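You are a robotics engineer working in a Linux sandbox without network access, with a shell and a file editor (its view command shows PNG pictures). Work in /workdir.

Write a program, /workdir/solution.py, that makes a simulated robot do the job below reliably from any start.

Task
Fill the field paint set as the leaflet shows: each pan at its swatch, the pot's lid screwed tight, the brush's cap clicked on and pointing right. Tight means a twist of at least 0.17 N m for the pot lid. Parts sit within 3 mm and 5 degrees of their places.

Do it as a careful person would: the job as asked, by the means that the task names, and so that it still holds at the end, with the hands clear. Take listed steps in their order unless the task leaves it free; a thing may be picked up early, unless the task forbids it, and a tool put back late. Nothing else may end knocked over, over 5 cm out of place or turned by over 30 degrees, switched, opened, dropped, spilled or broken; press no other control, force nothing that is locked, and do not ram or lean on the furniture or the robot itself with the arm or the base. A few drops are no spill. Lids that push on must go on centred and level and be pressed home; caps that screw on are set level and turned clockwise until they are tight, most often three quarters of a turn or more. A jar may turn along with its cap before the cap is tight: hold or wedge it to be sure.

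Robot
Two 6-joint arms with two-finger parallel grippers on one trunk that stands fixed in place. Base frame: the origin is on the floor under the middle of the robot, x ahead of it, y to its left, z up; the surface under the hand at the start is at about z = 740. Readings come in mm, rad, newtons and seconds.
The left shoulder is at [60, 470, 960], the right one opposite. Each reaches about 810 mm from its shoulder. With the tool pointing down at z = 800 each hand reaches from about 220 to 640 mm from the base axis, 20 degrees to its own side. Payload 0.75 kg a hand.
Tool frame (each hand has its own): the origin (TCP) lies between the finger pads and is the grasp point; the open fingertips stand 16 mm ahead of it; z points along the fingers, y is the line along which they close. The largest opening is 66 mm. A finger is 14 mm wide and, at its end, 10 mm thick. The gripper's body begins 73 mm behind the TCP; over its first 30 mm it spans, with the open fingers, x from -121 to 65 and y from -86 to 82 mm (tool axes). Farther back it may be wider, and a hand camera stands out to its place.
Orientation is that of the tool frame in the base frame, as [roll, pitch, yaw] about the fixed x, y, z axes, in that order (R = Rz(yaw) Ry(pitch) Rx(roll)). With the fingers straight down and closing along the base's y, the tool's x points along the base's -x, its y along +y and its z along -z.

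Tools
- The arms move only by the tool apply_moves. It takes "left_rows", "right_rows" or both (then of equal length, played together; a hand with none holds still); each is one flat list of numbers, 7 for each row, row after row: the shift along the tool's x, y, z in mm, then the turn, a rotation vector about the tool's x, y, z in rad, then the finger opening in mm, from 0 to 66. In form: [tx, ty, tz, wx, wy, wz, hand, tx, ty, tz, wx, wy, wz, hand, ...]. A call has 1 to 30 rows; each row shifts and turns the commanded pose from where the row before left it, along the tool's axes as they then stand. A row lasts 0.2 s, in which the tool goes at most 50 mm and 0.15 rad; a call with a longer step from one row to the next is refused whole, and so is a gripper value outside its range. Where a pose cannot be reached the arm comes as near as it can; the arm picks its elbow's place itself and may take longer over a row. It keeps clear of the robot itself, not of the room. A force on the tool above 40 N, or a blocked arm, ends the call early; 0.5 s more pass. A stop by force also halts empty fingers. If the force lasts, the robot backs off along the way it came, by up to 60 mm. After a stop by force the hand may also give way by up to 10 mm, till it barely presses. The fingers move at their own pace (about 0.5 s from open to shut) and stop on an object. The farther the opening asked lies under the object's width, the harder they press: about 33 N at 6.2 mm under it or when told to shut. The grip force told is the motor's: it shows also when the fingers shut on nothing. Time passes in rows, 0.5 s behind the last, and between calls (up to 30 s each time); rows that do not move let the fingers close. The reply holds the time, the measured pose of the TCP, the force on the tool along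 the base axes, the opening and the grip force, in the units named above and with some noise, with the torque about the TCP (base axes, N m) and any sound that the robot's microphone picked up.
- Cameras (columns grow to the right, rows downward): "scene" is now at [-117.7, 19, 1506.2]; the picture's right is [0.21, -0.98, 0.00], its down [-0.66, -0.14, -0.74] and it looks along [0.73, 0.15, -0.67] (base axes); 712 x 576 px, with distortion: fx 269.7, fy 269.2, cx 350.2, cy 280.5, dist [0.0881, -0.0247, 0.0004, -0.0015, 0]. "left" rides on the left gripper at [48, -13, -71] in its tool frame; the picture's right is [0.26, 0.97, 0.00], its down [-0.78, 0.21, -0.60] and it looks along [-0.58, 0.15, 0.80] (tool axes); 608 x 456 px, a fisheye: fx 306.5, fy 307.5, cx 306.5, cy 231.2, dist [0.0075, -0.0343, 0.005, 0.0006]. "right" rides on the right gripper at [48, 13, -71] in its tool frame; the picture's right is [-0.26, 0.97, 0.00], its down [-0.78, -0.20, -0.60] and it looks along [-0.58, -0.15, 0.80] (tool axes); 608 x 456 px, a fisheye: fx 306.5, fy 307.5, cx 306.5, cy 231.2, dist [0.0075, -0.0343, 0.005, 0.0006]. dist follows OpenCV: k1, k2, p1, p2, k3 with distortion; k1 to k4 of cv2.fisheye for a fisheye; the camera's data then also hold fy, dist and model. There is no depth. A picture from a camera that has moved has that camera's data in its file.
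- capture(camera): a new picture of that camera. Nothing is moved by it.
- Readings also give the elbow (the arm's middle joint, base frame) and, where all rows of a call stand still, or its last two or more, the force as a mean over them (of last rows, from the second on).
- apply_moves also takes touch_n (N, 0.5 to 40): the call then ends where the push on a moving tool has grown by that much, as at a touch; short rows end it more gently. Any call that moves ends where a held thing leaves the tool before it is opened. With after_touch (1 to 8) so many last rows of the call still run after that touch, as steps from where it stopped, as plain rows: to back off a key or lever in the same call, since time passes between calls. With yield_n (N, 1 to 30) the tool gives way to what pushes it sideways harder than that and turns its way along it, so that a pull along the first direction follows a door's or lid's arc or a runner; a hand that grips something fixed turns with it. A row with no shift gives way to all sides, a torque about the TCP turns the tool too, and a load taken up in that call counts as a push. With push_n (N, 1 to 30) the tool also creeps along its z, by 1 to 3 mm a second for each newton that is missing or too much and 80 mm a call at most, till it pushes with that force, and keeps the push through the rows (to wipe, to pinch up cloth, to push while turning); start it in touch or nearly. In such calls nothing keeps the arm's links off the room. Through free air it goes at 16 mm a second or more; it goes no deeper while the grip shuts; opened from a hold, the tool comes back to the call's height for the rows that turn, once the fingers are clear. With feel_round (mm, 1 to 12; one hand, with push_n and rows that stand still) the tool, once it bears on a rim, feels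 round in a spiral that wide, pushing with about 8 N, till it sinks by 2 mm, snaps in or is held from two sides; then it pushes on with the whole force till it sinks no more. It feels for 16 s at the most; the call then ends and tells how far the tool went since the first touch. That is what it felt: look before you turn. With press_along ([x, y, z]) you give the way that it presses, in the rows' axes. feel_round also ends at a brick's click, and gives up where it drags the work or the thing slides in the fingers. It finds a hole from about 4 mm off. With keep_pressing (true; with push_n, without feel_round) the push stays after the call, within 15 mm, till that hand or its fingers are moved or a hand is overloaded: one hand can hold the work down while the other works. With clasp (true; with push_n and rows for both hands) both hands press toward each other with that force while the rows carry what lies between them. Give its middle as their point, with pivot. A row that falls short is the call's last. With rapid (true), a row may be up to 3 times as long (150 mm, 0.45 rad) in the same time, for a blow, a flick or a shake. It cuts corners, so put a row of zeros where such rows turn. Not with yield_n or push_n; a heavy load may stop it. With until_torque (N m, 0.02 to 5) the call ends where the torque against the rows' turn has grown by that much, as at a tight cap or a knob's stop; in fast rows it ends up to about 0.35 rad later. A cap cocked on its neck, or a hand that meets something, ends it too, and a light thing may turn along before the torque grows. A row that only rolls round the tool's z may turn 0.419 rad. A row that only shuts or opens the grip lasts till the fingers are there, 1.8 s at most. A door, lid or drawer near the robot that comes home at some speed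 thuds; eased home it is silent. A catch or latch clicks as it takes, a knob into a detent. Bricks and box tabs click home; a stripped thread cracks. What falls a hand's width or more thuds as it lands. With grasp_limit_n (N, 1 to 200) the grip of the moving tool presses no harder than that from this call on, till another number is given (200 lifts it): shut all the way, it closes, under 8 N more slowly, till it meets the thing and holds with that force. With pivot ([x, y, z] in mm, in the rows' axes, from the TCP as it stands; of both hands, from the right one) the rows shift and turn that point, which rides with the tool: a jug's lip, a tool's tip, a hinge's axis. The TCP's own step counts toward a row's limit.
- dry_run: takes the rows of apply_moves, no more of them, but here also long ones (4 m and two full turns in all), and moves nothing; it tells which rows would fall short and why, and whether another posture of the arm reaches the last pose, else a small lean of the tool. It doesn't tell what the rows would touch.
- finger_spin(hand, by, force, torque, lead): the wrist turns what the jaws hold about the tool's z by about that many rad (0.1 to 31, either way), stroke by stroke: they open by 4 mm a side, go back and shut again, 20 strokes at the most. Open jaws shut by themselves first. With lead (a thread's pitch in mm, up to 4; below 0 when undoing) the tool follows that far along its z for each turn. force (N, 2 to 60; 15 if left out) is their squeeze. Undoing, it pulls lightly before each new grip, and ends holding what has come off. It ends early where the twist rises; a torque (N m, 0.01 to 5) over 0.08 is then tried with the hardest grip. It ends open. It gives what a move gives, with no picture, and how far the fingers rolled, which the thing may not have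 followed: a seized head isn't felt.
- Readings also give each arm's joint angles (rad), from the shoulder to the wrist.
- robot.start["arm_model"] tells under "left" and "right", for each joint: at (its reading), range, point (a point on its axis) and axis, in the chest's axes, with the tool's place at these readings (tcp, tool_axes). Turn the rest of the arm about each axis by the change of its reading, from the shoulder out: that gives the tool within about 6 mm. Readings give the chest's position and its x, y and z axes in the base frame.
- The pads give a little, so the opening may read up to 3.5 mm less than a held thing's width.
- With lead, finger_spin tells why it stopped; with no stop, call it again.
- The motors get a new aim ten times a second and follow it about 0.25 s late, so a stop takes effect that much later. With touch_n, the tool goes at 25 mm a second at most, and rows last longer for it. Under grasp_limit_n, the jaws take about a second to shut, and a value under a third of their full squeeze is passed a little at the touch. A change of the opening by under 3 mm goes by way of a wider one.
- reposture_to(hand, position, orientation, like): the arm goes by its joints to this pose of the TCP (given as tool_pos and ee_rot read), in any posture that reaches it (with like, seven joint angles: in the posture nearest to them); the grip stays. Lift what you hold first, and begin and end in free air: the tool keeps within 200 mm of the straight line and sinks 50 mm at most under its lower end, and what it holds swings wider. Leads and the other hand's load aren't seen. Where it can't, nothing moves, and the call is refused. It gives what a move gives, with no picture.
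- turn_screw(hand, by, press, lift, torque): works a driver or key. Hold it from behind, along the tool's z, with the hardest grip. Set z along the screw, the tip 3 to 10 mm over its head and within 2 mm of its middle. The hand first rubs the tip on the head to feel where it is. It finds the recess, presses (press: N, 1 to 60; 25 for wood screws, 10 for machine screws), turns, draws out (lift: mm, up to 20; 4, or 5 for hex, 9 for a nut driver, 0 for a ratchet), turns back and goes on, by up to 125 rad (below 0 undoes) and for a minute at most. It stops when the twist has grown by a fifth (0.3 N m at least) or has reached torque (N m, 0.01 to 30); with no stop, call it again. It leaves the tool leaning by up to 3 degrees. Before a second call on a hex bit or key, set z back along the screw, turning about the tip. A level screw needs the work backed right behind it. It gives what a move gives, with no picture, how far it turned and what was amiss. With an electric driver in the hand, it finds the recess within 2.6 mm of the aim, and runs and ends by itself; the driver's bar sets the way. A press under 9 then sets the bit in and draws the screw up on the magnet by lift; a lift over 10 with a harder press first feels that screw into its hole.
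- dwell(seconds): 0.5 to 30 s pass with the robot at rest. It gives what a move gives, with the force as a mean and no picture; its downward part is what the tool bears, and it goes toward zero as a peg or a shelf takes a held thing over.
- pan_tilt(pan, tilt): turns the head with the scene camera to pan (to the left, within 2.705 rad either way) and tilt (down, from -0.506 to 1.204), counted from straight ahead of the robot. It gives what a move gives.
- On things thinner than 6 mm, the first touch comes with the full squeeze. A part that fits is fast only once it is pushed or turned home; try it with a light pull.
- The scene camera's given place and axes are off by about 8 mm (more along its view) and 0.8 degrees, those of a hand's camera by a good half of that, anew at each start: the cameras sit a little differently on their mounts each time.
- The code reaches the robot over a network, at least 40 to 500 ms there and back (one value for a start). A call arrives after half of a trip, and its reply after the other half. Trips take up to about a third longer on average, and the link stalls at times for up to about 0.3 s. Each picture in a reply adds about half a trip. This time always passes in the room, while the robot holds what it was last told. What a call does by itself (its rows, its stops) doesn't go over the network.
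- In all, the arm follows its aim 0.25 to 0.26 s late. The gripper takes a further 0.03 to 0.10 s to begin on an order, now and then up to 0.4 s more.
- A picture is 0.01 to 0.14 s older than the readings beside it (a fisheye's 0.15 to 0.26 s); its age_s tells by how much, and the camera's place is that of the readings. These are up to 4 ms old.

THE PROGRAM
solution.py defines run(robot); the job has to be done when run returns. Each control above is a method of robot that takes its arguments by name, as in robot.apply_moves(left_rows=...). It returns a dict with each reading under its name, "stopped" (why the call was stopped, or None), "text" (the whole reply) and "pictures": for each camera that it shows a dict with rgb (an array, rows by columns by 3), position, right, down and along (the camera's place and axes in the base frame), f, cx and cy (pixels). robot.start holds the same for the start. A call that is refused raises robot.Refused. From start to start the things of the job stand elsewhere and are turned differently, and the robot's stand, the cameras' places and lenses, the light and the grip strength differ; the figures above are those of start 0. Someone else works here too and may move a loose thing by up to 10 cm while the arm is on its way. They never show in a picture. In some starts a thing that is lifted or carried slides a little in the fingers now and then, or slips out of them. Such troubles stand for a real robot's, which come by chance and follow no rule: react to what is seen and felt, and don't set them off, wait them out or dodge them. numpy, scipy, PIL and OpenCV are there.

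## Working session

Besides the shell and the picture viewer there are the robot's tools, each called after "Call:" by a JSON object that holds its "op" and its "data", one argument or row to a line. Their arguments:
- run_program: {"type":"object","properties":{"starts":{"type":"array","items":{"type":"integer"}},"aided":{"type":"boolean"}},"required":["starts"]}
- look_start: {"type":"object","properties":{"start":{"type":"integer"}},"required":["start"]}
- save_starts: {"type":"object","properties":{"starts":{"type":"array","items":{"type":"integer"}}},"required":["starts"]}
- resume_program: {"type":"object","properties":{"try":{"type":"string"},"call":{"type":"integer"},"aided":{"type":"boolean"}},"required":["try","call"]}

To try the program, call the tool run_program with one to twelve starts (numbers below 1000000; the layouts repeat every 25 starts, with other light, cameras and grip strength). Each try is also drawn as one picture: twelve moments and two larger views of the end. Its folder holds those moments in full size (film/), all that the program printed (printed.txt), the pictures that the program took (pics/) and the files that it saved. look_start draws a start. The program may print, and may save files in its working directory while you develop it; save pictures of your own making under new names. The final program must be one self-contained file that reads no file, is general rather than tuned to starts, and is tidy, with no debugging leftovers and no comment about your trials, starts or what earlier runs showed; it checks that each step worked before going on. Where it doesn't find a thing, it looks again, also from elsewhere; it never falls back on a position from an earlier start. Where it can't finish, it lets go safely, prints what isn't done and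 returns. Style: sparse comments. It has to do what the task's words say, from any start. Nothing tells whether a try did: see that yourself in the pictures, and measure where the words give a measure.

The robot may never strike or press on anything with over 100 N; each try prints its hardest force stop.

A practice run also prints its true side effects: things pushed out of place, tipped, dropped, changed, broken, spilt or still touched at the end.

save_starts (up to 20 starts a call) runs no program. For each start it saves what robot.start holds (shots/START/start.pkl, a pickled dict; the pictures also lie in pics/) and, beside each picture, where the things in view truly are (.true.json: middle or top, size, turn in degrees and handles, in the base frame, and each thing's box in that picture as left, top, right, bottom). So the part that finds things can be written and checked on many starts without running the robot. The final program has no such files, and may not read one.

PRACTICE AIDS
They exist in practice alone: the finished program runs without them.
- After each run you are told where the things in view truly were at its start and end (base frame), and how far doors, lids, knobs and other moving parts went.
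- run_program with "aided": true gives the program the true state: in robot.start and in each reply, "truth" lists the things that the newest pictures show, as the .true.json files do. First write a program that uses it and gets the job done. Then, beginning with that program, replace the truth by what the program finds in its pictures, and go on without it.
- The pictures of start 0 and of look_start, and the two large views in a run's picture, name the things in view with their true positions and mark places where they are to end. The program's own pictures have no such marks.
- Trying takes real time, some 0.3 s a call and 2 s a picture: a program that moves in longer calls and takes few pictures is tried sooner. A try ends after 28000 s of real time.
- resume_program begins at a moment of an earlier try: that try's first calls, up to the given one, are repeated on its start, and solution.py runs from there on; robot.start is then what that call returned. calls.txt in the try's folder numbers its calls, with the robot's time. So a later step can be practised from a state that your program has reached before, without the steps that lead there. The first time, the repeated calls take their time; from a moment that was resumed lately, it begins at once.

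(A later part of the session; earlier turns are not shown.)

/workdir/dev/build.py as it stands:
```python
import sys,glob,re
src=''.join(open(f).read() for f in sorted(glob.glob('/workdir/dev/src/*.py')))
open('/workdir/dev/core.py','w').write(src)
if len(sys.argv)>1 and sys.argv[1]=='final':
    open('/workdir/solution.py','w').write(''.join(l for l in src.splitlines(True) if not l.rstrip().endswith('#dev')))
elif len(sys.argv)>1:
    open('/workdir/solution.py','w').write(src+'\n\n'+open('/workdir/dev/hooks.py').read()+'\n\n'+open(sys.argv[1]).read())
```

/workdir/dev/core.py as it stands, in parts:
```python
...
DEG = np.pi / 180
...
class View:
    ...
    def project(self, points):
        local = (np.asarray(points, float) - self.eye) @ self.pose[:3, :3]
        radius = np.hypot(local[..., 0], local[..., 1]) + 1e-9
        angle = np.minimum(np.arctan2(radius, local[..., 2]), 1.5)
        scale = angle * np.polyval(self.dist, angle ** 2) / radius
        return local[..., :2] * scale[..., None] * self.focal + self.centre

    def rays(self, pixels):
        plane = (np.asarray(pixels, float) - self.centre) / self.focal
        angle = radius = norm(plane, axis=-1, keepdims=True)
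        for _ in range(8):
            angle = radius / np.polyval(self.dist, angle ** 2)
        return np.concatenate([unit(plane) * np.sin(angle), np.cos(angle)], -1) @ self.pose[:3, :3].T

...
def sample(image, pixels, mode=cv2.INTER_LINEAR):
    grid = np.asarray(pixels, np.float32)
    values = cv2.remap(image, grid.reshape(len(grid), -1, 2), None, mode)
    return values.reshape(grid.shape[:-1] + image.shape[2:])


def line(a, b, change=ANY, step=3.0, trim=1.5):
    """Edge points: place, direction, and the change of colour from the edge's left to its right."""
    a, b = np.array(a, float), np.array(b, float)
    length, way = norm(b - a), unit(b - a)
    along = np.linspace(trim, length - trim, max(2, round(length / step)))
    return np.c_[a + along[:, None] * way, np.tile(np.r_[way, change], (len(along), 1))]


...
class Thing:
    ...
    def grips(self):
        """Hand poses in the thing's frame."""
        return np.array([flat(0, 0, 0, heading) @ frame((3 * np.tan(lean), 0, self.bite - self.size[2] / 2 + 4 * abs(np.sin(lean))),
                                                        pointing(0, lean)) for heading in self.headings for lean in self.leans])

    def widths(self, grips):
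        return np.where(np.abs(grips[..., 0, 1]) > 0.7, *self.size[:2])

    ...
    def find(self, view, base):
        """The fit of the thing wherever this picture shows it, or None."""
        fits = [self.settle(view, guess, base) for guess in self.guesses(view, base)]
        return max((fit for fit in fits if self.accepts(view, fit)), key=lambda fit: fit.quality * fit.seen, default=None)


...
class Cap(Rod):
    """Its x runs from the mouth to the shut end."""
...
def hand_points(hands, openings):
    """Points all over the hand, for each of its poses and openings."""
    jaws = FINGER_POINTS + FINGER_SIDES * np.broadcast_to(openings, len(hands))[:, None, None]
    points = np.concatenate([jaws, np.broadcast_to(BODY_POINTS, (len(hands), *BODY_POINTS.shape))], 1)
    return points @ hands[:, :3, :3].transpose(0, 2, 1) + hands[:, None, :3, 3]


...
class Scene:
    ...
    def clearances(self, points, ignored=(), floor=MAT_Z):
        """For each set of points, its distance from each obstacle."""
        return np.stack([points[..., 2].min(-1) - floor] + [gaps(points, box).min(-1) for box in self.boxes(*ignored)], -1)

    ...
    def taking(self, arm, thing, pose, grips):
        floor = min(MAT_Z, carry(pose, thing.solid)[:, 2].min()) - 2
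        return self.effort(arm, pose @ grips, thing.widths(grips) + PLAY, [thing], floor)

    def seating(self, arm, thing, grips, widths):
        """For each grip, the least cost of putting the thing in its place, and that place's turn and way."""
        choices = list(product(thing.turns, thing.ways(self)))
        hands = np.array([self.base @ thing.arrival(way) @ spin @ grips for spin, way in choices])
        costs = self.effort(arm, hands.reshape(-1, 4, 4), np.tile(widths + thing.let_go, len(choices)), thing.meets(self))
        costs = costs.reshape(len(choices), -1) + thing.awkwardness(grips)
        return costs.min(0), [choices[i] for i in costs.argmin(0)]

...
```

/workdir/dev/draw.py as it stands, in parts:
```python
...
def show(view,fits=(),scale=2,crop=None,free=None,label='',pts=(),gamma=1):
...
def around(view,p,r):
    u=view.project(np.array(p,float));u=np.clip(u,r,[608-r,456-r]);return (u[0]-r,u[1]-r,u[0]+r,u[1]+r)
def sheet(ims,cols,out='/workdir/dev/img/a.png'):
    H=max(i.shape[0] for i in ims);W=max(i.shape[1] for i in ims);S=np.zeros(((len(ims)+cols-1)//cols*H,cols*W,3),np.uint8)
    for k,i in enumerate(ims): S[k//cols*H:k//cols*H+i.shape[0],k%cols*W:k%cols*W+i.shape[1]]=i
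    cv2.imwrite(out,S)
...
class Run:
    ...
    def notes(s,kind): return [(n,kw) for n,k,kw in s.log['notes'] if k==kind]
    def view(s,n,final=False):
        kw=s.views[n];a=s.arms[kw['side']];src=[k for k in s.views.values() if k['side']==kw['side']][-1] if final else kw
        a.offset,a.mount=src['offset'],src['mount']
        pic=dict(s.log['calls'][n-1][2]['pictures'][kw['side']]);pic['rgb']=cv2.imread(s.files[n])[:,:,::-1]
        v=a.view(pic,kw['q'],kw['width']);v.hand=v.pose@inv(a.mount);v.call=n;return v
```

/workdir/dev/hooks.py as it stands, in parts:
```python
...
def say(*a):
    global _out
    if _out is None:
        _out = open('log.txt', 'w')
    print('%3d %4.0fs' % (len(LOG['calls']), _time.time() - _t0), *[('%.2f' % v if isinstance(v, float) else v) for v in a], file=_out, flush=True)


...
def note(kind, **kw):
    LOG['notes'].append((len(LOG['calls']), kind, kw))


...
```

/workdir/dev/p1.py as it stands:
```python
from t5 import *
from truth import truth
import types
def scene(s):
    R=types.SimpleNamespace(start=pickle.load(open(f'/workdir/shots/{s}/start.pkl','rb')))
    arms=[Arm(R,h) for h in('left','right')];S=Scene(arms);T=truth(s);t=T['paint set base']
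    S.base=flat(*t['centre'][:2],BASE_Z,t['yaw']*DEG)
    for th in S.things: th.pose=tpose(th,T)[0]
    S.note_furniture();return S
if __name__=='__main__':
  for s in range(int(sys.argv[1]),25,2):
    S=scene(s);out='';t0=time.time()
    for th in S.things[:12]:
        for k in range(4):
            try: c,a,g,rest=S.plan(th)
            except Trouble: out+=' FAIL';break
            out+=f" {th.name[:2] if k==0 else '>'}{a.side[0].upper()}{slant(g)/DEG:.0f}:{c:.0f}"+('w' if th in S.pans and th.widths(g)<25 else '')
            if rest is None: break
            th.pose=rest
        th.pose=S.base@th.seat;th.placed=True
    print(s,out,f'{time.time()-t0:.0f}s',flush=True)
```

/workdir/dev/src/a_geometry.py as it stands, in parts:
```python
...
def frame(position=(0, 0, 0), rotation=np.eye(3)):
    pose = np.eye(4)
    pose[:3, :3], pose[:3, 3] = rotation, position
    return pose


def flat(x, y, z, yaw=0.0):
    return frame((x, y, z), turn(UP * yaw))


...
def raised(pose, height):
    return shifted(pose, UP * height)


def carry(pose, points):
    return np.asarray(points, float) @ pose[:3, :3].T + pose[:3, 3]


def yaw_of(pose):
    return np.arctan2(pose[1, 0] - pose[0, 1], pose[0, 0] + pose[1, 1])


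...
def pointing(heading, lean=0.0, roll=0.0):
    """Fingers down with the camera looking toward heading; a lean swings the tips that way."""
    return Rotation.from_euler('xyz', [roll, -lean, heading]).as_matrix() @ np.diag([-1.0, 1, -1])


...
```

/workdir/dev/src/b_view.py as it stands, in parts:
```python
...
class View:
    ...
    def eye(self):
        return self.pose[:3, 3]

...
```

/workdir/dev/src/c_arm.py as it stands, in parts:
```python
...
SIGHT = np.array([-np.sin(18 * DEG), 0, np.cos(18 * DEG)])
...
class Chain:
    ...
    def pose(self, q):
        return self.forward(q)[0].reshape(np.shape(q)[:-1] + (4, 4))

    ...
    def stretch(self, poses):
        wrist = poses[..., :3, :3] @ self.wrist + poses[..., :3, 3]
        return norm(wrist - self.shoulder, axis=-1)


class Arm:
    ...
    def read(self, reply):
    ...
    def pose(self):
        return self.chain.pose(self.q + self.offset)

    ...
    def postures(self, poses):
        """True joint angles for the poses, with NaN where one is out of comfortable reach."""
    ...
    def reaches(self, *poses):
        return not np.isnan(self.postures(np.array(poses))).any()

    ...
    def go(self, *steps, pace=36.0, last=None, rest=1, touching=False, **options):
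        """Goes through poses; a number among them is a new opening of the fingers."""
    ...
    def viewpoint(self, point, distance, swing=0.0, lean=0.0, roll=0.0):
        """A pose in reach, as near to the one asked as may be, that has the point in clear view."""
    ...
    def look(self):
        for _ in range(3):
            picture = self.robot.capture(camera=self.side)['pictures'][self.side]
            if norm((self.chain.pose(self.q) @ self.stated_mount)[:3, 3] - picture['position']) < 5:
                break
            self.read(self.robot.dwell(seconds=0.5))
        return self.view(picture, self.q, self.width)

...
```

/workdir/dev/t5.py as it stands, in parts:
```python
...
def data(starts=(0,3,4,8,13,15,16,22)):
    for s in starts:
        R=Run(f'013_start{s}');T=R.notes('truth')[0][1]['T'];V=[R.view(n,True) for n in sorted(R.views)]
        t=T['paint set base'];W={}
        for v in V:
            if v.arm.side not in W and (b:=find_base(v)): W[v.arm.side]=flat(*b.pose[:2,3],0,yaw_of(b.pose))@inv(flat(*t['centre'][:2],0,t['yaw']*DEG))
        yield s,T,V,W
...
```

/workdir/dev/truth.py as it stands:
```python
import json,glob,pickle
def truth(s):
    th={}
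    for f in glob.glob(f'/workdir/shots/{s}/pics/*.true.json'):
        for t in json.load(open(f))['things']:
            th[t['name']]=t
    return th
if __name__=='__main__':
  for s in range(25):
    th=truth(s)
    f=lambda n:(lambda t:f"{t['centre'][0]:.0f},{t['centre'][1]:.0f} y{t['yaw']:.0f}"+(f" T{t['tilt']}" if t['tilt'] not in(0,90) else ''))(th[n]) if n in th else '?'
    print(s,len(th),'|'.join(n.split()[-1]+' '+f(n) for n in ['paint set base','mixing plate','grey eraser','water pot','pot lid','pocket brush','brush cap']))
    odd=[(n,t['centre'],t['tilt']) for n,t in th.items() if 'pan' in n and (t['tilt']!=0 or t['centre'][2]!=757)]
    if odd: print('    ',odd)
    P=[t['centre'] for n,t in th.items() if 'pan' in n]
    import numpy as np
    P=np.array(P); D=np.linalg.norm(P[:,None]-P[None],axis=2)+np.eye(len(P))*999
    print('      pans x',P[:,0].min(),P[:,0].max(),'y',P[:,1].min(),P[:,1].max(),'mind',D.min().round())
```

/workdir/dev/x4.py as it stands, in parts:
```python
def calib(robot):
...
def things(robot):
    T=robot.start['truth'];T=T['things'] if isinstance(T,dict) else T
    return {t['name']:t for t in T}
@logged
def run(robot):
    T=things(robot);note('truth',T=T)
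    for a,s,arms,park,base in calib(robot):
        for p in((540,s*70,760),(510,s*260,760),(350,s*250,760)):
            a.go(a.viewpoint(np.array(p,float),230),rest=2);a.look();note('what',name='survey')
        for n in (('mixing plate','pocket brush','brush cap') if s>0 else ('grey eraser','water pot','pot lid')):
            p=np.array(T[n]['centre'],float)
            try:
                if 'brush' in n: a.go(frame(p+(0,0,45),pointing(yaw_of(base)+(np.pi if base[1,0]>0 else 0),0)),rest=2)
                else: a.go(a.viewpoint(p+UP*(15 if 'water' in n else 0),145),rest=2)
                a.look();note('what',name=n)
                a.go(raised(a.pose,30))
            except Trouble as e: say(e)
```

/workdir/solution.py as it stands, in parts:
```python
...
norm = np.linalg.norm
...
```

View /workdir/start0/pics/000_scene.png

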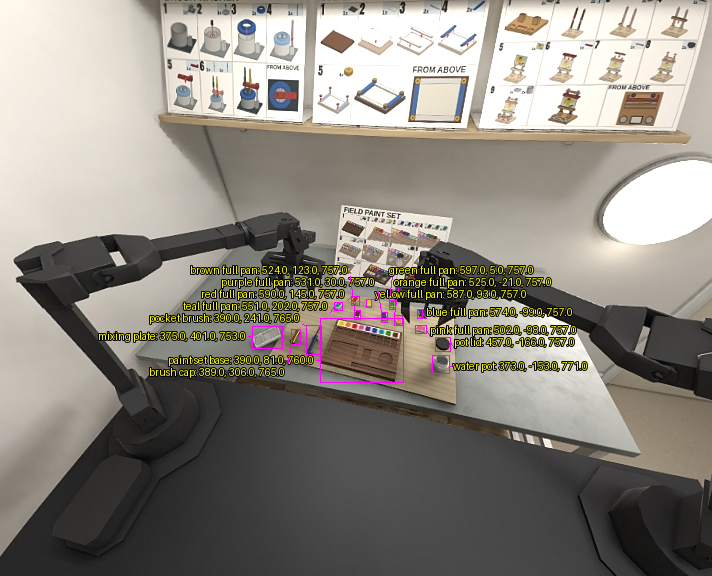

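```bash
cd /workdir/dev; export OMP_NUM_THREADS=1 OPENBLAS_NUM_THREADS=1; python build.py; cat > p2.py <<'EOF'
from p1 import *
for s,name in ((1,'yellow pan'),(10,'yellow pan'),(11,'yellow pan'),(16,'yellow pan'),(17,'yellow pan'),(18,'yellow pan'),(23,'yellow pan'),(0,'green pan'),(24,'green pan'),(19,'eraser'),(12,'mixing plate')):
    S=scene(s)
    for th in S.things:
        if th.name==name: break
        th.pose=S.base@th.seat;th.placed=True
    g=th.grips();w=th.widths(g)
    print(s,name,th.pose[:3,3],round(yaw_of(th.pose)/DEG),'leaflet x',S.fixtures[0][0][0,3]-50)
    for a in S.arms:
        t=S.taking(a,th,th.pose,g);se=S.seating(a,th,g,w)[0]
        st=np.maximum(a.chain.stretch(th.pose@g),a.chain.stretch(raised(th.pose,40)@g))
        print('  ',a.side,'take',np.sort(t)[:3],'seat',np.sort(se)[:3],'stretch',st.min().round(),a.chain.reach.round())
        i=st.argmin();print('      ',a.postures(th.pose@g[i]), S.clearances(hand_points((th.pose@g[i])[None],w[i]+9),[th]).min())
EOF
timeout 500 python p2.py
```

```text
1 yellow pan [585.  16. 757.] -81 leaflet x 694.0374803193363
   left take [inf inf inf] seat [0.78 0.78 0.98] stretch 591.0 606.0
       [[nan nan nan nan nan nan]] 5.792893218813447
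   right take [inf inf inf] seat [ 8.17  8.17 10.15] stretch 600.0 606.0
       [[nan nan nan nan nan nan]] 5.792893218813447
10 yellow pan [582.   2. 757.] -79 leaflet x 708.8686604803208
   left take [inf inf inf] seat [0.78 0.78 0.97] stretch 592.0 606.0
       [[nan nan nan nan nan nan]] 5.792893218813447
   right take [inf inf inf] seat [5.2  5.2  5.99] stretch 584.0 606.0
       [[nan nan nan nan nan nan]] 5.792893218813447
11 yellow pan [585.  16. 757.] -81 leaflet x 691.3014525268093
   left take [inf inf inf] seat [0.78 0.78 0.98] stretch 591.0 606.0
       [[nan nan nan nan nan nan]] 5.792893218813447
   right take [inf inf inf] seat [ 8.18  8.18 10.15] stretch 600.0 606.0
       [[nan nan nan nan nan nan]] 5.792893218813447
16 yellow pan [585.  16. 757.] -81 leaflet x 697.4273455196231
   left take [inf inf inf] seat [0.78 0.78 0.98] stretch 590.0 606.0
       [[nan nan nan nan nan nan]] 5.792893218813447
   right take [inf inf inf] seat [ 8.18  8.18 10.15] stretch 600.0 606.0
       [[nan nan nan nan nan nan]] 5.792893218813447
17 yellow pan [582.  14. 757.] -80 leaflet x 713.9108488315668
   left take [inf inf inf] seat [0.78 0.78 0.98] stretch 587.0 606.0
       [[nan nan nan nan nan nan]] 5.792893218813447
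   right take [inf inf inf] seat [6.9  6.9  9.82] stretch 595.0 606.0
       [[nan nan nan nan nan nan]] 5.792893218813447
18 yellow pan [587.   2. 757.] -84 leaflet x 711.5671799738591
   left take [inf inf inf] seat [0.79 0.79 0.98] stretch 605.0 606.0
       [[nan nan nan nan nan nan]] 5.792893218813447
   right take [inf inf inf] seat [7.32 7.32 9.86] stretch 596.0 606.0
       [[nan nan nan nan nan nan]] 5.792893218813447
23 yellow pan [578.   2. 757.] -79 leaflet x 709.0177053072189
   left take [inf inf inf] seat [0.78 0.78 0.97] stretch 588.0 606.0
       [[nan nan nan nan nan nan]] 5.792893218813447
   right take [inf inf inf] seat [4.91 4.91 5.16] stretch 581.0 606.0
       [[nan nan nan nan nan nan]] 5.792893218813447
0 green pan [597.   5. 757.] -91 leaflet x 702.1635132885001
   left take [inf inf inf] seat [1.77 1.77 1.9 ] stretch 606.0 606.0
       [[nan nan nan nan nan nan]] 5.792893218813447
   right take [inf inf inf] seat [1.74 1.74 1.99] stretch 618.0 606.0
       [[nan nan nan nan nan nan]] 5.792893218813447
24 green pan [585.  14. 757.] -86 leaflet x 691.8526939023368
   left take [inf inf inf] seat [2.23 2.23 2.88] stretch 602.0 606.0
       [[nan nan nan nan nan nan]] 5.792893218813447
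   right take [inf inf inf] seat [1.15 1.15 1.19] stretch 607.0 606.0
       [[nan nan nan nan nan nan]] 5.792893218813447
19 eraser [ 589. -270.  747.] -161 leaflet x 641.8526939023368
   left take [inf inf inf] seat [1.48 1.48 1.64] stretch 771.0 606.0
       [[nan nan nan nan nan nan]] -39.070138003666955
   right take [1.37e+09 1.43e+09 3.46e+09] seat [0.76 0.76 0.76] stretch 421.0 606.0
       [[nan nan nan nan nan nan]] -4.707106781186553
12 mixing plate [557. 131. 758.] -83 leaflet x 641.8526939023368
   left take [ 336.26  548.9  1081.24] seat [0.9 0.9 0.9] stretch 518.0 606.0
       [[ 0.38  0.92  1.29  1.04  0.8  -1.78]] -6.303961037936233
   right take [inf inf inf] seat [0.9 0.9 0.9] stretch 688.0 606.0
       [[nan nan nan nan nan nan]] -17.981893013742024
```

```bash
cd /workdir/runs; ls; ls 013_start3* 013_start3*/film; python -c "
import cv2,glob
for f in sorted(glob.glob('/workdir/runs/013_start3*/film/*'))[:3]+glob.glob('/workdir/runs/013_start3*/*.png'): print(f,cv2.imread(f).shape)"
```

```text
002_start1
004_start0
005_start0
006_start1
006_start2
007_start1
008_start1
009_start1
010_start9
011_start2
011_start3
011_start5
012_start20
012_start9
013_start0
013_start13
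013_start15
013_start16
013_start22
013_start3
013_start4
013_start8
013_start3:
calls.txt
film
film.png
log.pkl
log.txt
pics
printed.txt
solution.py

013_start3/film:
00_0s.png
01_6s.png
02_22s.png
03_33s.png
04_39s.png
05_52s.png
06_60s.png
07_74s.png
08_82s.png
09_88s.png
10_104s.png
11_104s.png
/workdir/runs/013_start3/film/00_0s.png (400, 640, 3)
/workdir/runs/013_start3/film/01_6s.png (400, 640, 3)
/workdir/runs/013_start3/film/02_22s.png (400, 640, 3)
/workdir/runs/013_start3/film.png (1000, 1280, 3)
```

View /workdir/runs/013_start3/film.png

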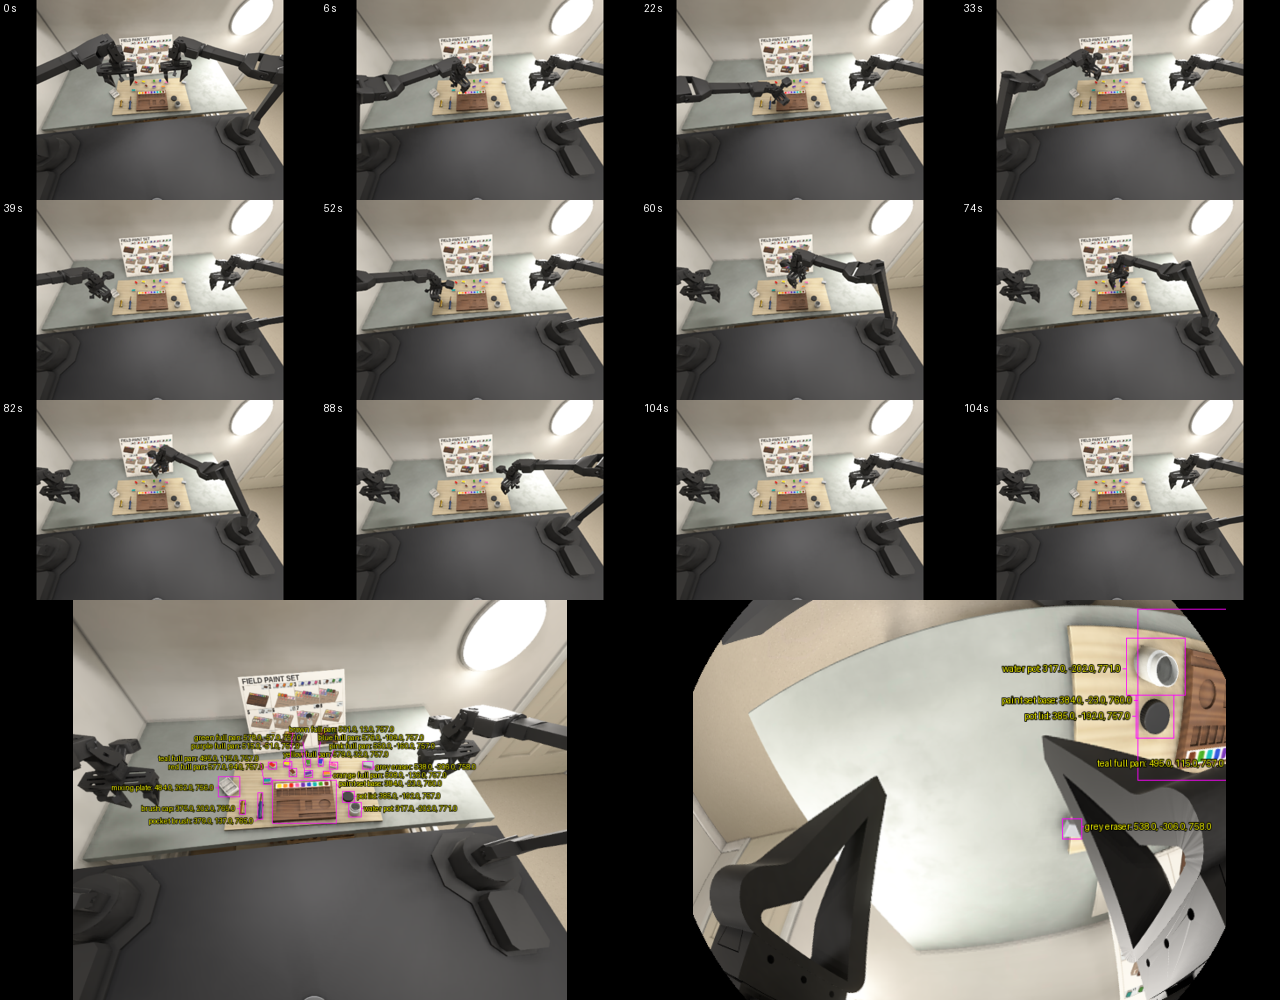

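```bash
cd /workdir/dev; export OMP_NUM_THREADS=1 OPENBLAS_NUM_THREADS=1; cat > v7.py <<'EOF'
from t5 import *
ims=[]
for s,T,V,W in data():
    xs=np.arange(900,200,-2.0);ys=np.arange(450,-450,-2.0)
    P=np.stack(np.meshgrid(xs,ys,[745.],indexing='ij'),-1)[:,:,0]
    best=np.zeros(P.shape[:2]);im=np.zeros(P.shape,np.float32)
    for v in V:
        u=v.project(P);ok=sample(v.free,u,cv2.INTER_NEAREST)>0
        b=v.eye-P;w=ok*(b[...,2]/norm(b,axis=-1)**2)*(v.eye[0]<640)
        m=w>best;im[m]=sample(v.image,u)[m];best=np.maximum(best,w)
    im=im[:,:,::-1].astype(np.uint8).copy()
    for x in range(300,900,100): cv2.line(im,(0,(900-x)//2),(450,(900-x)//2),(0,255,255),1);cv2.putText(im,str(x),(0,(900-x)//2),0,.4,(0,0,255))
    for y in range(-400,401,100): cv2.line(im,((450-y)//2,0),((450-y)//2,350),(0,255,255),1);cv2.putText(im,str(y),((450-y)//2,345),0,.4,(0,0,255))
    cv2.putText(im,str(s),(40,20),0,.7,(0,0,255),2)
    ims.append(im)
sheet(ims,3)
EOF
timeout 500 python v7.py
```

```text
(no output)
```

View /workdir/dev/img/a.png

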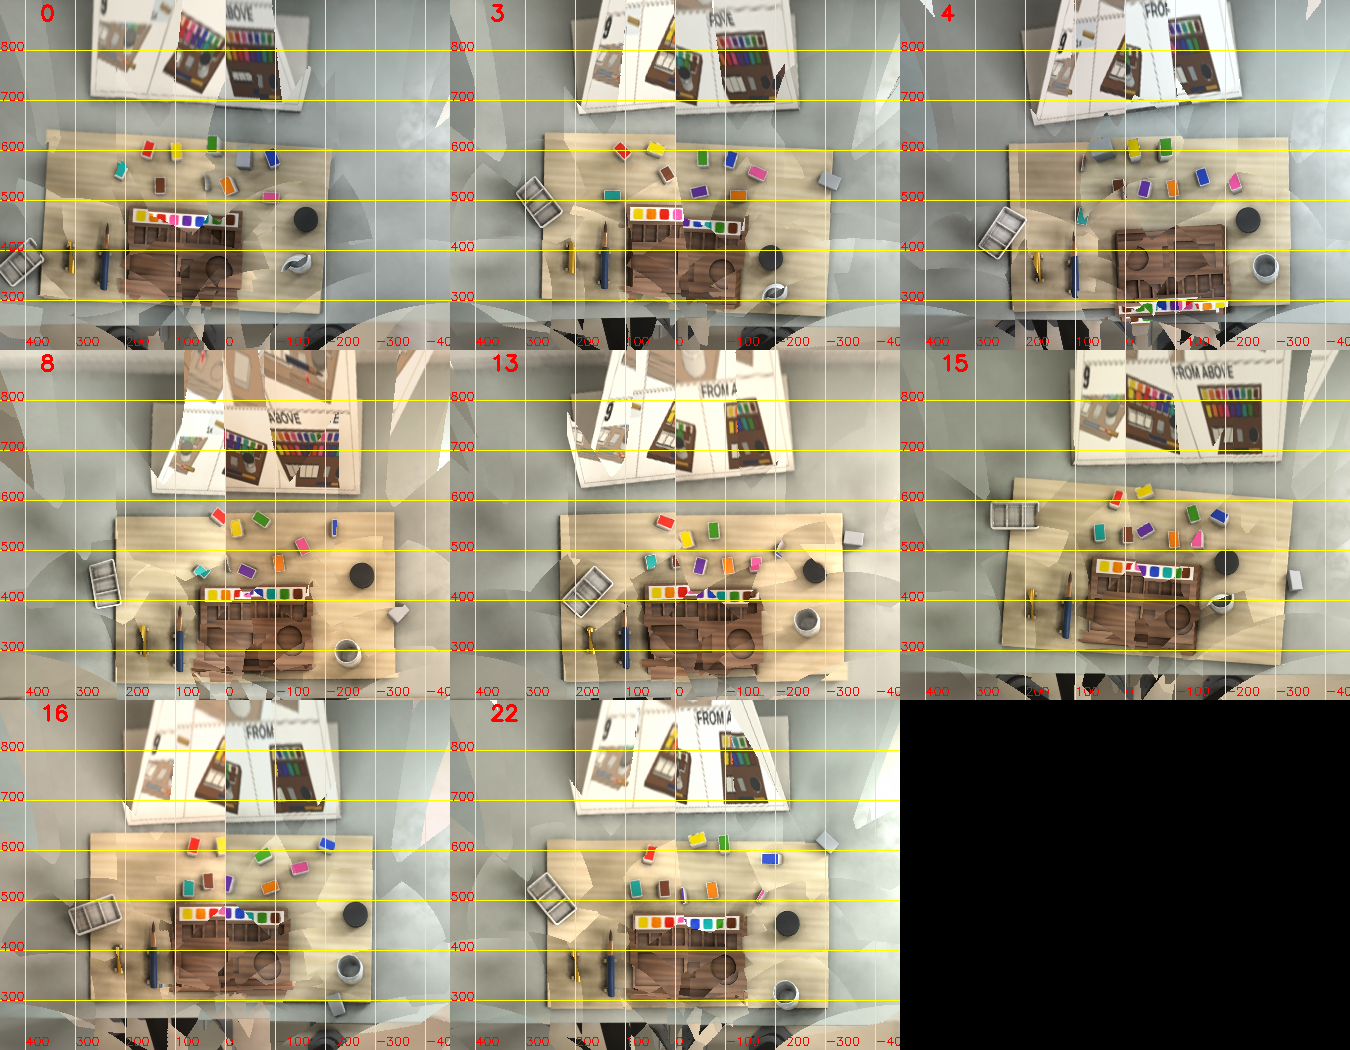

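```bash
cd /workdir/dev; export OMP_NUM_THREADS=1 OPENBLAS_NUM_THREADS=1; python - <<'EOF'
s=open('x4.py').read()
s=s[:s.index('@logged')]+'''@logged
def run(robot):
    T=things(robot);note('truth',T=T)
    for a,s,arms,park,base in calib(robot):
        if s>0:
            p=np.array(T['brush cap']['centre'],float)
            for h,l,d in((0,0,150),(0,20,140),(0,35,130),(-130,10,150),(-150,20,150),(150,10,150),(-170,0,170),(-90,0,150)):
                R=pointing(h*DEG,l*DEG);P=frame(p-R@(a.mount[:3,3]*(1,0,1)+d*SIGHT),R)
                if a.reaches(P): a.go(P,rest=2);a.look();note('what',name=f'cap {h} {l}')
                else: say('no',h,l)
        else:
            for y,z in((-110,790),(0,790),(130,790)):
                p=base[:3,3]+(310,y,0);p[2]=z
                a.go(a.viewpoint(p,240,lean=35*DEG),rest=2);a.look();note('what',name='leaflet')
    l,r=arms
    for h in(0,90,45):
        r.go(frame((380,-130,900),pointing(h*DEG)))
        l.go(frame((380,130,985),pointing(-90*DEG,70*DEG)),rest=2);l.look();note('what',name=f'hand {h}',q=r.q.copy(),offset=r.offset.copy())
'''
open('x5.py','w').write(s)
EOF
python build.py x5.py
```

```text
(no output)
```

Call:
{"op": "run_program", "data": {
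  "starts": [3,8],
  "aided": true
}}

```text
start 3: the program ran to its end; ended at 107 s after 52 calls; force stops 0; side effects: none; picture: runs/014_start3/film.png
truly, at the start (base frame, mm): paint set base middle [384.0, -23.0, 760.0], turned -92.0 degrees; yellow full pan middle [579.0, 32.0, 757.0], turned -21.0 degrees; orange full pan middle [508.0, -126.0, 757.0], turned 1.0 degrees; red full pan middle [577.0, 94.0, 757.0], turned 132.0 degrees; pink full pan middle [550.0, -160.0, 757.0], turned -24.0 degrees; purple full pan middle [515.0, -51.0, 757.0], turned -167.0 degrees; blue full pan middle [576.0, -109.0, 757.0], turned -106.0 degrees; teal full pan middle [495.0, 115.0, 757.0], turned 179.0 degrees; green full pan middle [578.0, -57.0, 757.0], turned -88.0 degrees; brown full pan middle [531.0, 12.0, 757.0], turned 119.0 degrees; mixing plate middle [484.0, 262.0, 756.0], turned 34.0 degrees; grey eraser middle [538.0, -306.0, 758.0], turned -22.0 degrees; water pot middle [317.0, -202.0, 771.0], turned -8.0 degrees; pocket brush middle [379.0, 137.0, 765.0], turned -92.0 degrees; pot lid middle [385.0, -192.0, 757.0], turned -2.0 degrees; brush cap middle [375.0, 202.0, 765.0], turned -92.0 degrees
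truly, at the end (base frame, mm): paint set base middle [384.0, -23.0, 760.0], turned -92.0 degrees; yellow full pan middle [579.0, 32.0, 757.0], turned -21.0 degrees; orange full pan middle [508.0, -126.0, 757.0], turned 1.0 degrees; red full pan middle [577.0, 94.0, 757.0], turned 132.0 degrees; pink full pan middle [550.0, -160.0, 757.0], turned -24.0 degrees; purple full pan middle [515.0, -51.0, 757.0], turned -167.0 degrees; blue full pan middle [576.0, -109.0, 757.0], turned -106.0 degrees; teal full pan middle [495.0, 115.0, 757.0], turned 179.0 degrees; green full pan middle [578.0, -57.0, 757.0], turned -88.0 degrees; brown full pan middle [531.0, 12.0, 757.0], turned 119.0 degrees; mixing plate middle [484.0, 262.0, 756.0], turned 34.0 degrees; grey eraser middle [538.0, -306.0, 758.0], turned -22.0 degrees; water pot middle [317.0, -202.0, 771.0], turned -8.0 degrees; pocket brush middle [379.0, 137.0, 765.0], turned -92.0 degrees; pot lid middle [385.0, -192.0, 757.0], turned -2.0 degrees; brush cap middle [375.0, 202.0, 765.0], turned -92.0 degrees

start 8: the program ran to its end; ended at 117 s after 54 calls; force stops 0; side effects: none; picture: runs/014_start8/film.png
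truly, at the start (base frame, mm): paint set base middle [340.0, -60.0, 760.0], turned -90.0 degrees; yellow full pan middle [535.0, -34.0, 757.0], turned -81.0 degrees; orange full pan middle [470.0, -112.0, 757.0], turned -81.0 degrees; red full pan middle [564.0, 18.0, 757.0], turned 141.0 degrees; pink full pan middle [501.0, -156.0, 757.0], turned -65.0 degrees; purple full pan middle [456.0, -53.0, 757.0], turned -25.0 degrees; blue full pan middle [535.0, -219.0, 757.0], turned 91.0 degrees; teal full pan middle [457.0, 51.0, 757.0], turned -41.0 degrees; green full pan middle [551.0, -80.0, 757.0], turned -34.0 degrees; brown full pan middle [470.0, -8.0, 757.0], turned -86.0 degrees; mixing plate middle [434.0, 242.0, 753.0], turned -170.0 degrees; grey eraser middle [369.0, -349.0, 755.0], turned 45.0 degrees; water pot middle [282.0, -253.0, 771.0], turned -8.0 degrees; pocket brush middle [328.0, 99.0, 765.0], turned -90.0 degrees; pot lid middle [441.0, -278.0, 757.0], turned 2.0 degrees; brush cap middle [322.0, 164.0, 765.0], turned -90.0 degrees
truly, at the end (base frame, mm): paint set base middle [340.0, -60.0, 760.0], turned -90.0 degrees; yellow full pan middle [535.0, -34.0, 757.0], turned -81.0 degrees; orange full pan middle [470.0, -112.0, 757.0], turned -81.0 degrees; red full pan middle [564.0, 18.0, 757.0], turned 141.0 degrees; pink full pan middle [501.0, -156.0, 757.0], turned -65.0 degrees; purple full pan middle [456.0, -53.0, 757.0], turned -25.0 degrees; blue full pan middle [535.0, -219.0, 757.0], turned 91.0 degrees; teal full pan middle [457.0, 51.0, 757.0], turned -41.0 degrees; green full pan middle [551.0, -80.0, 757.0], turned -34.0 degrees; brown full pan middle [470.0, -8.0, 757.0], turned -86.0 degrees; mixing plate middle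 [434.0, 242.0, 753.0], turned -170.0 degrees; grey eraser middle [369.0, -349.0, 755.0], turned 45.0 degrees; water pot middle [282.0, -253.0, 771.0], turned -8.0 degrees; pocket brush middle [328.0, 99.0, 765.0], turned -90.0 degrees; pot lid middle [441.0, -278.0, 757.0], turned 2.0 degrees; brush cap middle [322.0, 164.0, 765.0], turned -90.0 degrees
```

```bash
cd /workdir/dev; export OMP_NUM_THREADS=1 OPENBLAS_NUM_THREADS=1; cat ../runs/014_start3/log.txt; cat > v8.py <<'EOF'
from draw import *
ims=[];caps=[]
for s in (3,8):
    R=Run(f'014_start{s}');T=R.notes('truth')[0][1]['T']
    for n,kw in R.notes('what'):
        v=R.view(n,True)
        if 'cap' in kw['name']:
            f=Cap().find(v,flat(0,0,0))
            caps.append(show(v,[],scale=2,crop=around(v,f.pose[:3,3] if f else T['brush cap']['centre'],75),label=kw['name']+str(f and round(f.quality,2))))
        elif s==3 or 'leaf' in kw['name']: ims.append(show(v,scale=1,label=kw['name']))
sheet(ims,3);sheet(caps,5,'img/b.png')
EOF
python v8.py
```

```text
 11   24s fingers 1.00 [ 7.   -3.32 -6.73]
 11   27s calib 5 [-0.    0.12  0.04 -4.03 -0.7   4.31] 1.51
 11   27s base [397.18 -13.27 769.  ] -91.03
 21   49s no 150 10
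 36   79s fingers 1.00 [-2.97 -2.37  3.45]
 36   83s calib 10 [-0.93 -0.2   0.4   1.75  1.3   1.17] 2.09
 36   83s base [381.41 -23.43 768.77] -92.95
 52  114s end
```

View /workdir/dev/img/a.png

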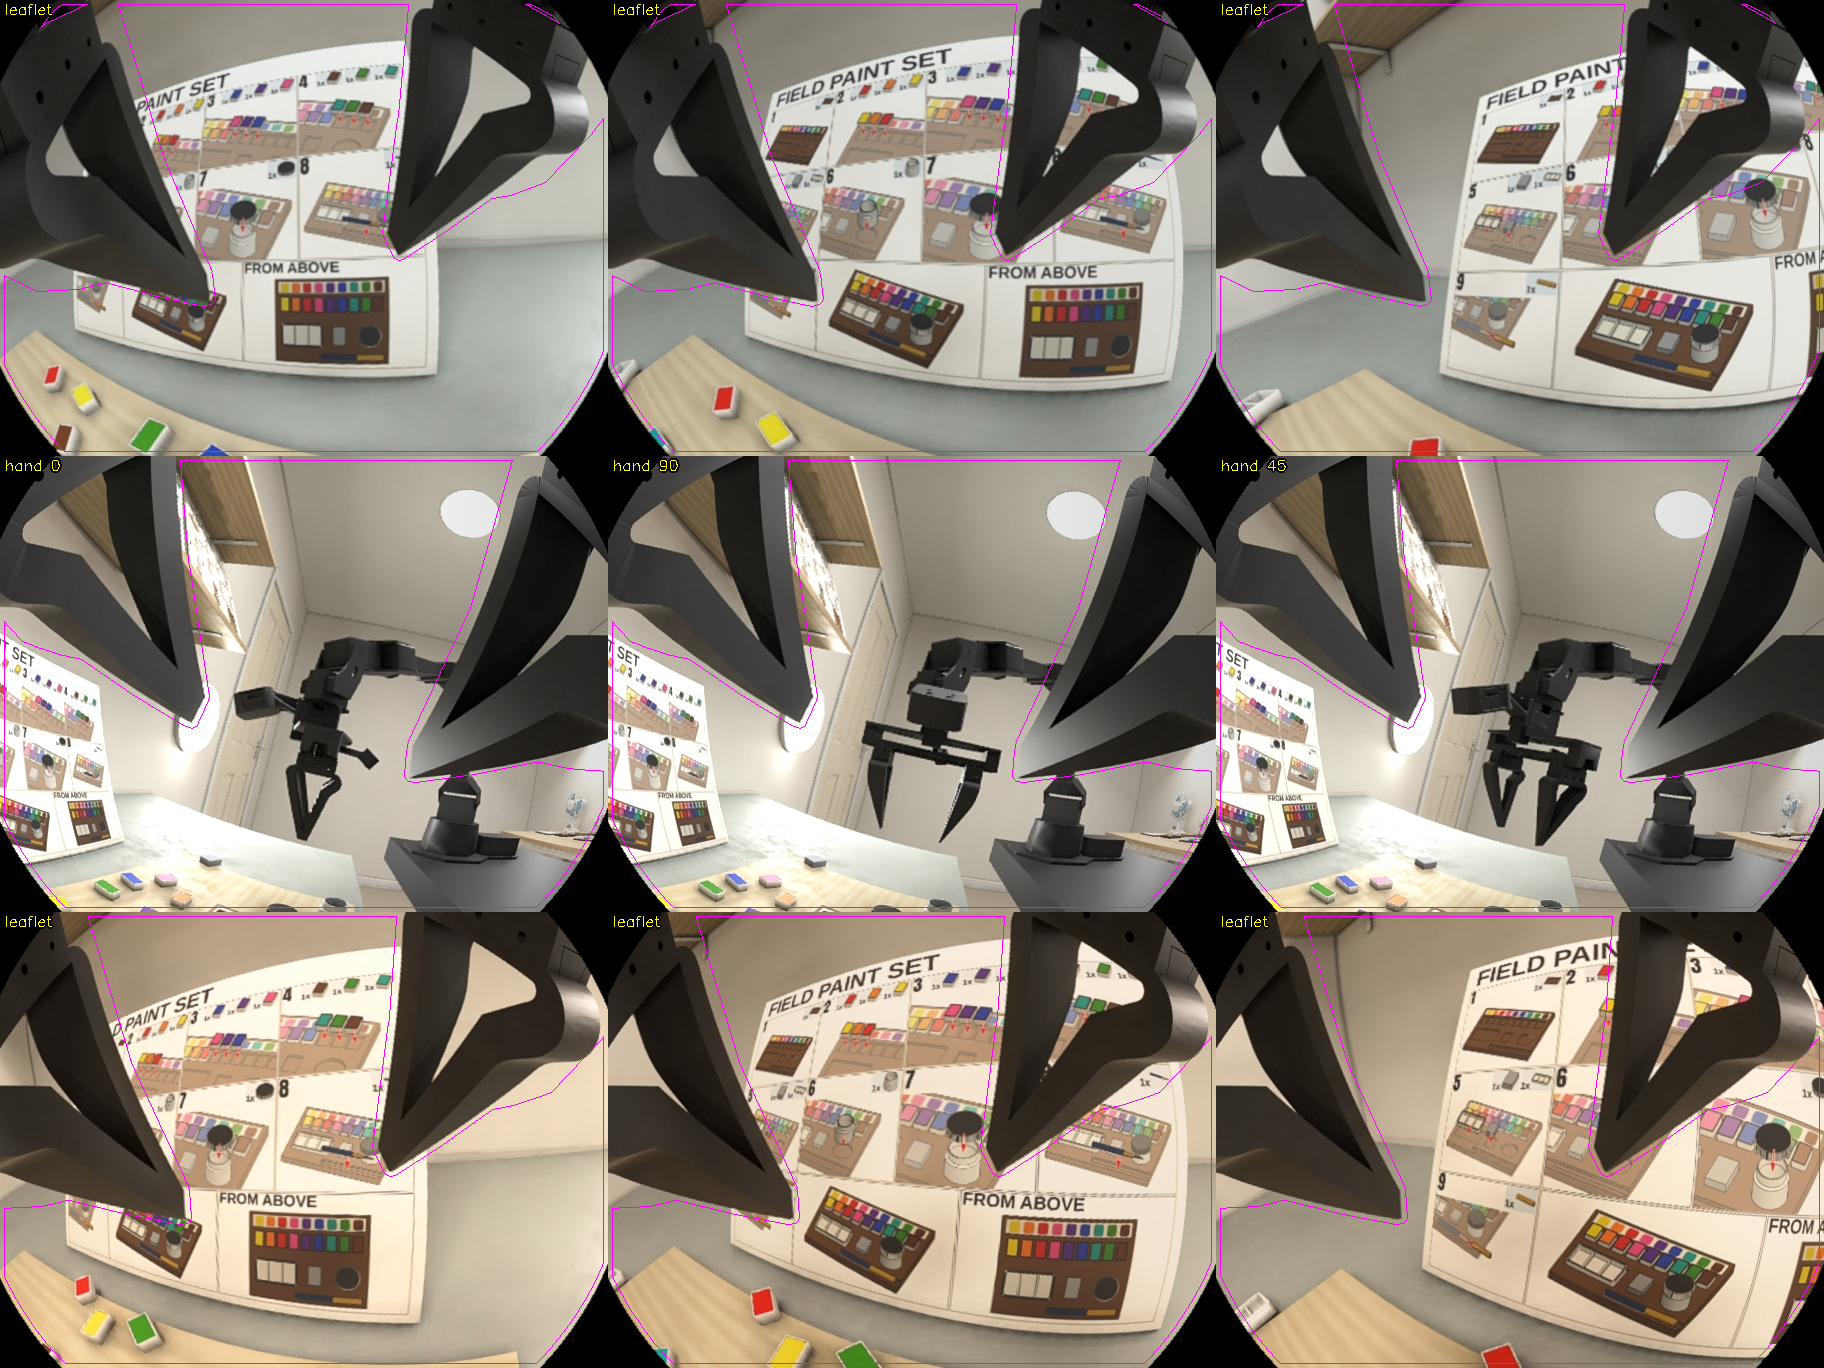

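View /workdir/dev/img/b.png

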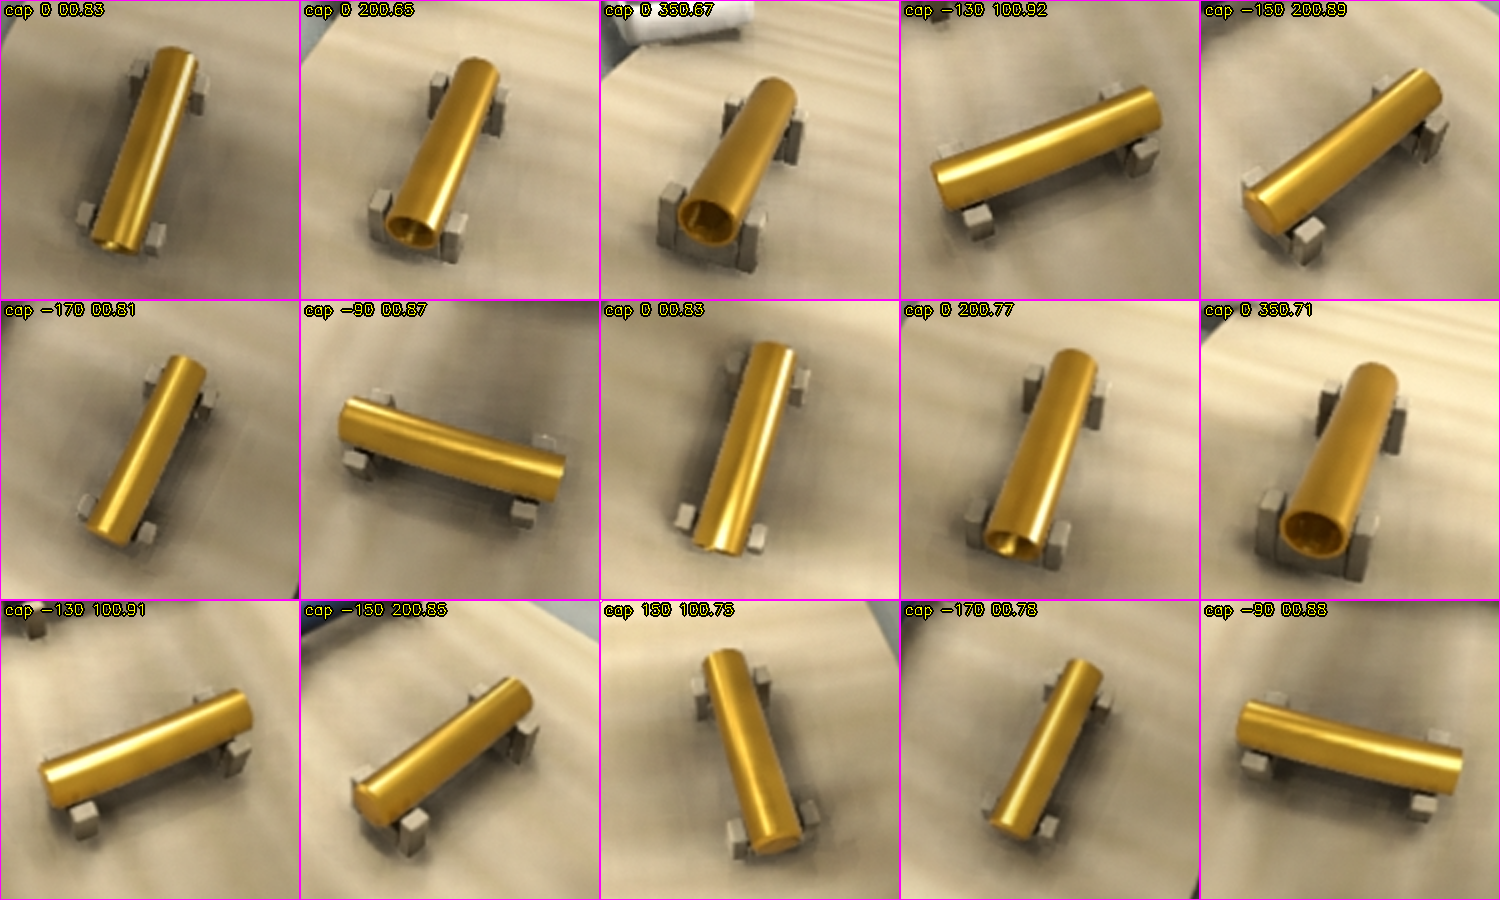

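```bash
cd /workdir/dev; export OMP_NUM_THREADS=1 OPENBLAS_NUM_THREADS=1; cat > v9.py <<'EOF'
from draw import *
ims=[]
R=Run('014_start3')
def grid(im,a0,b0,s,step=20):
    for a in range(-200,201,step):
        cv2.line(im,(int((a-a0)*s),0),(int((a-a0)*s),im.shape[0]),(0,255,255),1);cv2.putText(im,str(a),(int((a-a0)*s),12),0,.35,(0,0,255))
    for b in range(-300,201,step):
        cv2.line(im,(0,int((b-b0)*s)),(im.shape[1],int((b-b0)*s)),(0,255,255),1);cv2.putText(im,str(b),(0,int((b-b0)*s)),0,.35,(0,0,255))
    return im
for n,kw in R.notes('what'):
    if kw['name'] in('hand 0','hand 90'):
        v=R.view(n,True);H=R.arms['right'].chain.pose(kw['q']+kw['offset'])
        A,B=np.meshgrid(np.arange(-150,150,.5),np.arange(-260,20,.5))
        for c in ((0,) if kw['name']=='hand 0' else (0,-110)):
            P=np.stack([A,0*A+c,B] if kw['name']=='hand 0' else [0*A+c,A,B],-1)
            im=(255*(sample(v.image,v.project(carry(H,P)))/255)**.6)[:,:,::-1].astype(np.uint8).copy()
            ims.append(grid(im,-150,-260,2))
R=Run('014_start8')
n=[n for n,kw in R.notes('what') if kw['name']=='leaflet'][0];v=R.view(n,True)
px=np.array([(253,1210),(369,1212),(367,1310),(249,1307)],float)-(0,912);px=np.array([607,455])-px
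d=v.rays(px)@v.pose[:3,:3];d=(d[:,:2]/d[:,2:]).astype(np.float32)
Hm=cv2.getPerspectiveTransform(np.float32([(-113,-85),(113,-85),(113,85),(-113,85)]),d)
A,B=np.meshgrid(np.arange(-130,130,1/3),np.arange(-100,100,1/3));p=np.stack([A,B,1+0*A],-1)@Hm.T;p=p/p[...,2:]
im=sample(v.image,v.project(carry(v.pose,p*100)))[:,:,::-1].astype(np.uint8).copy();ims.append(grid(im,-130,-100,3))
sheet(ims,2)
EOF
python v9.py
```

```text
(no output)
```

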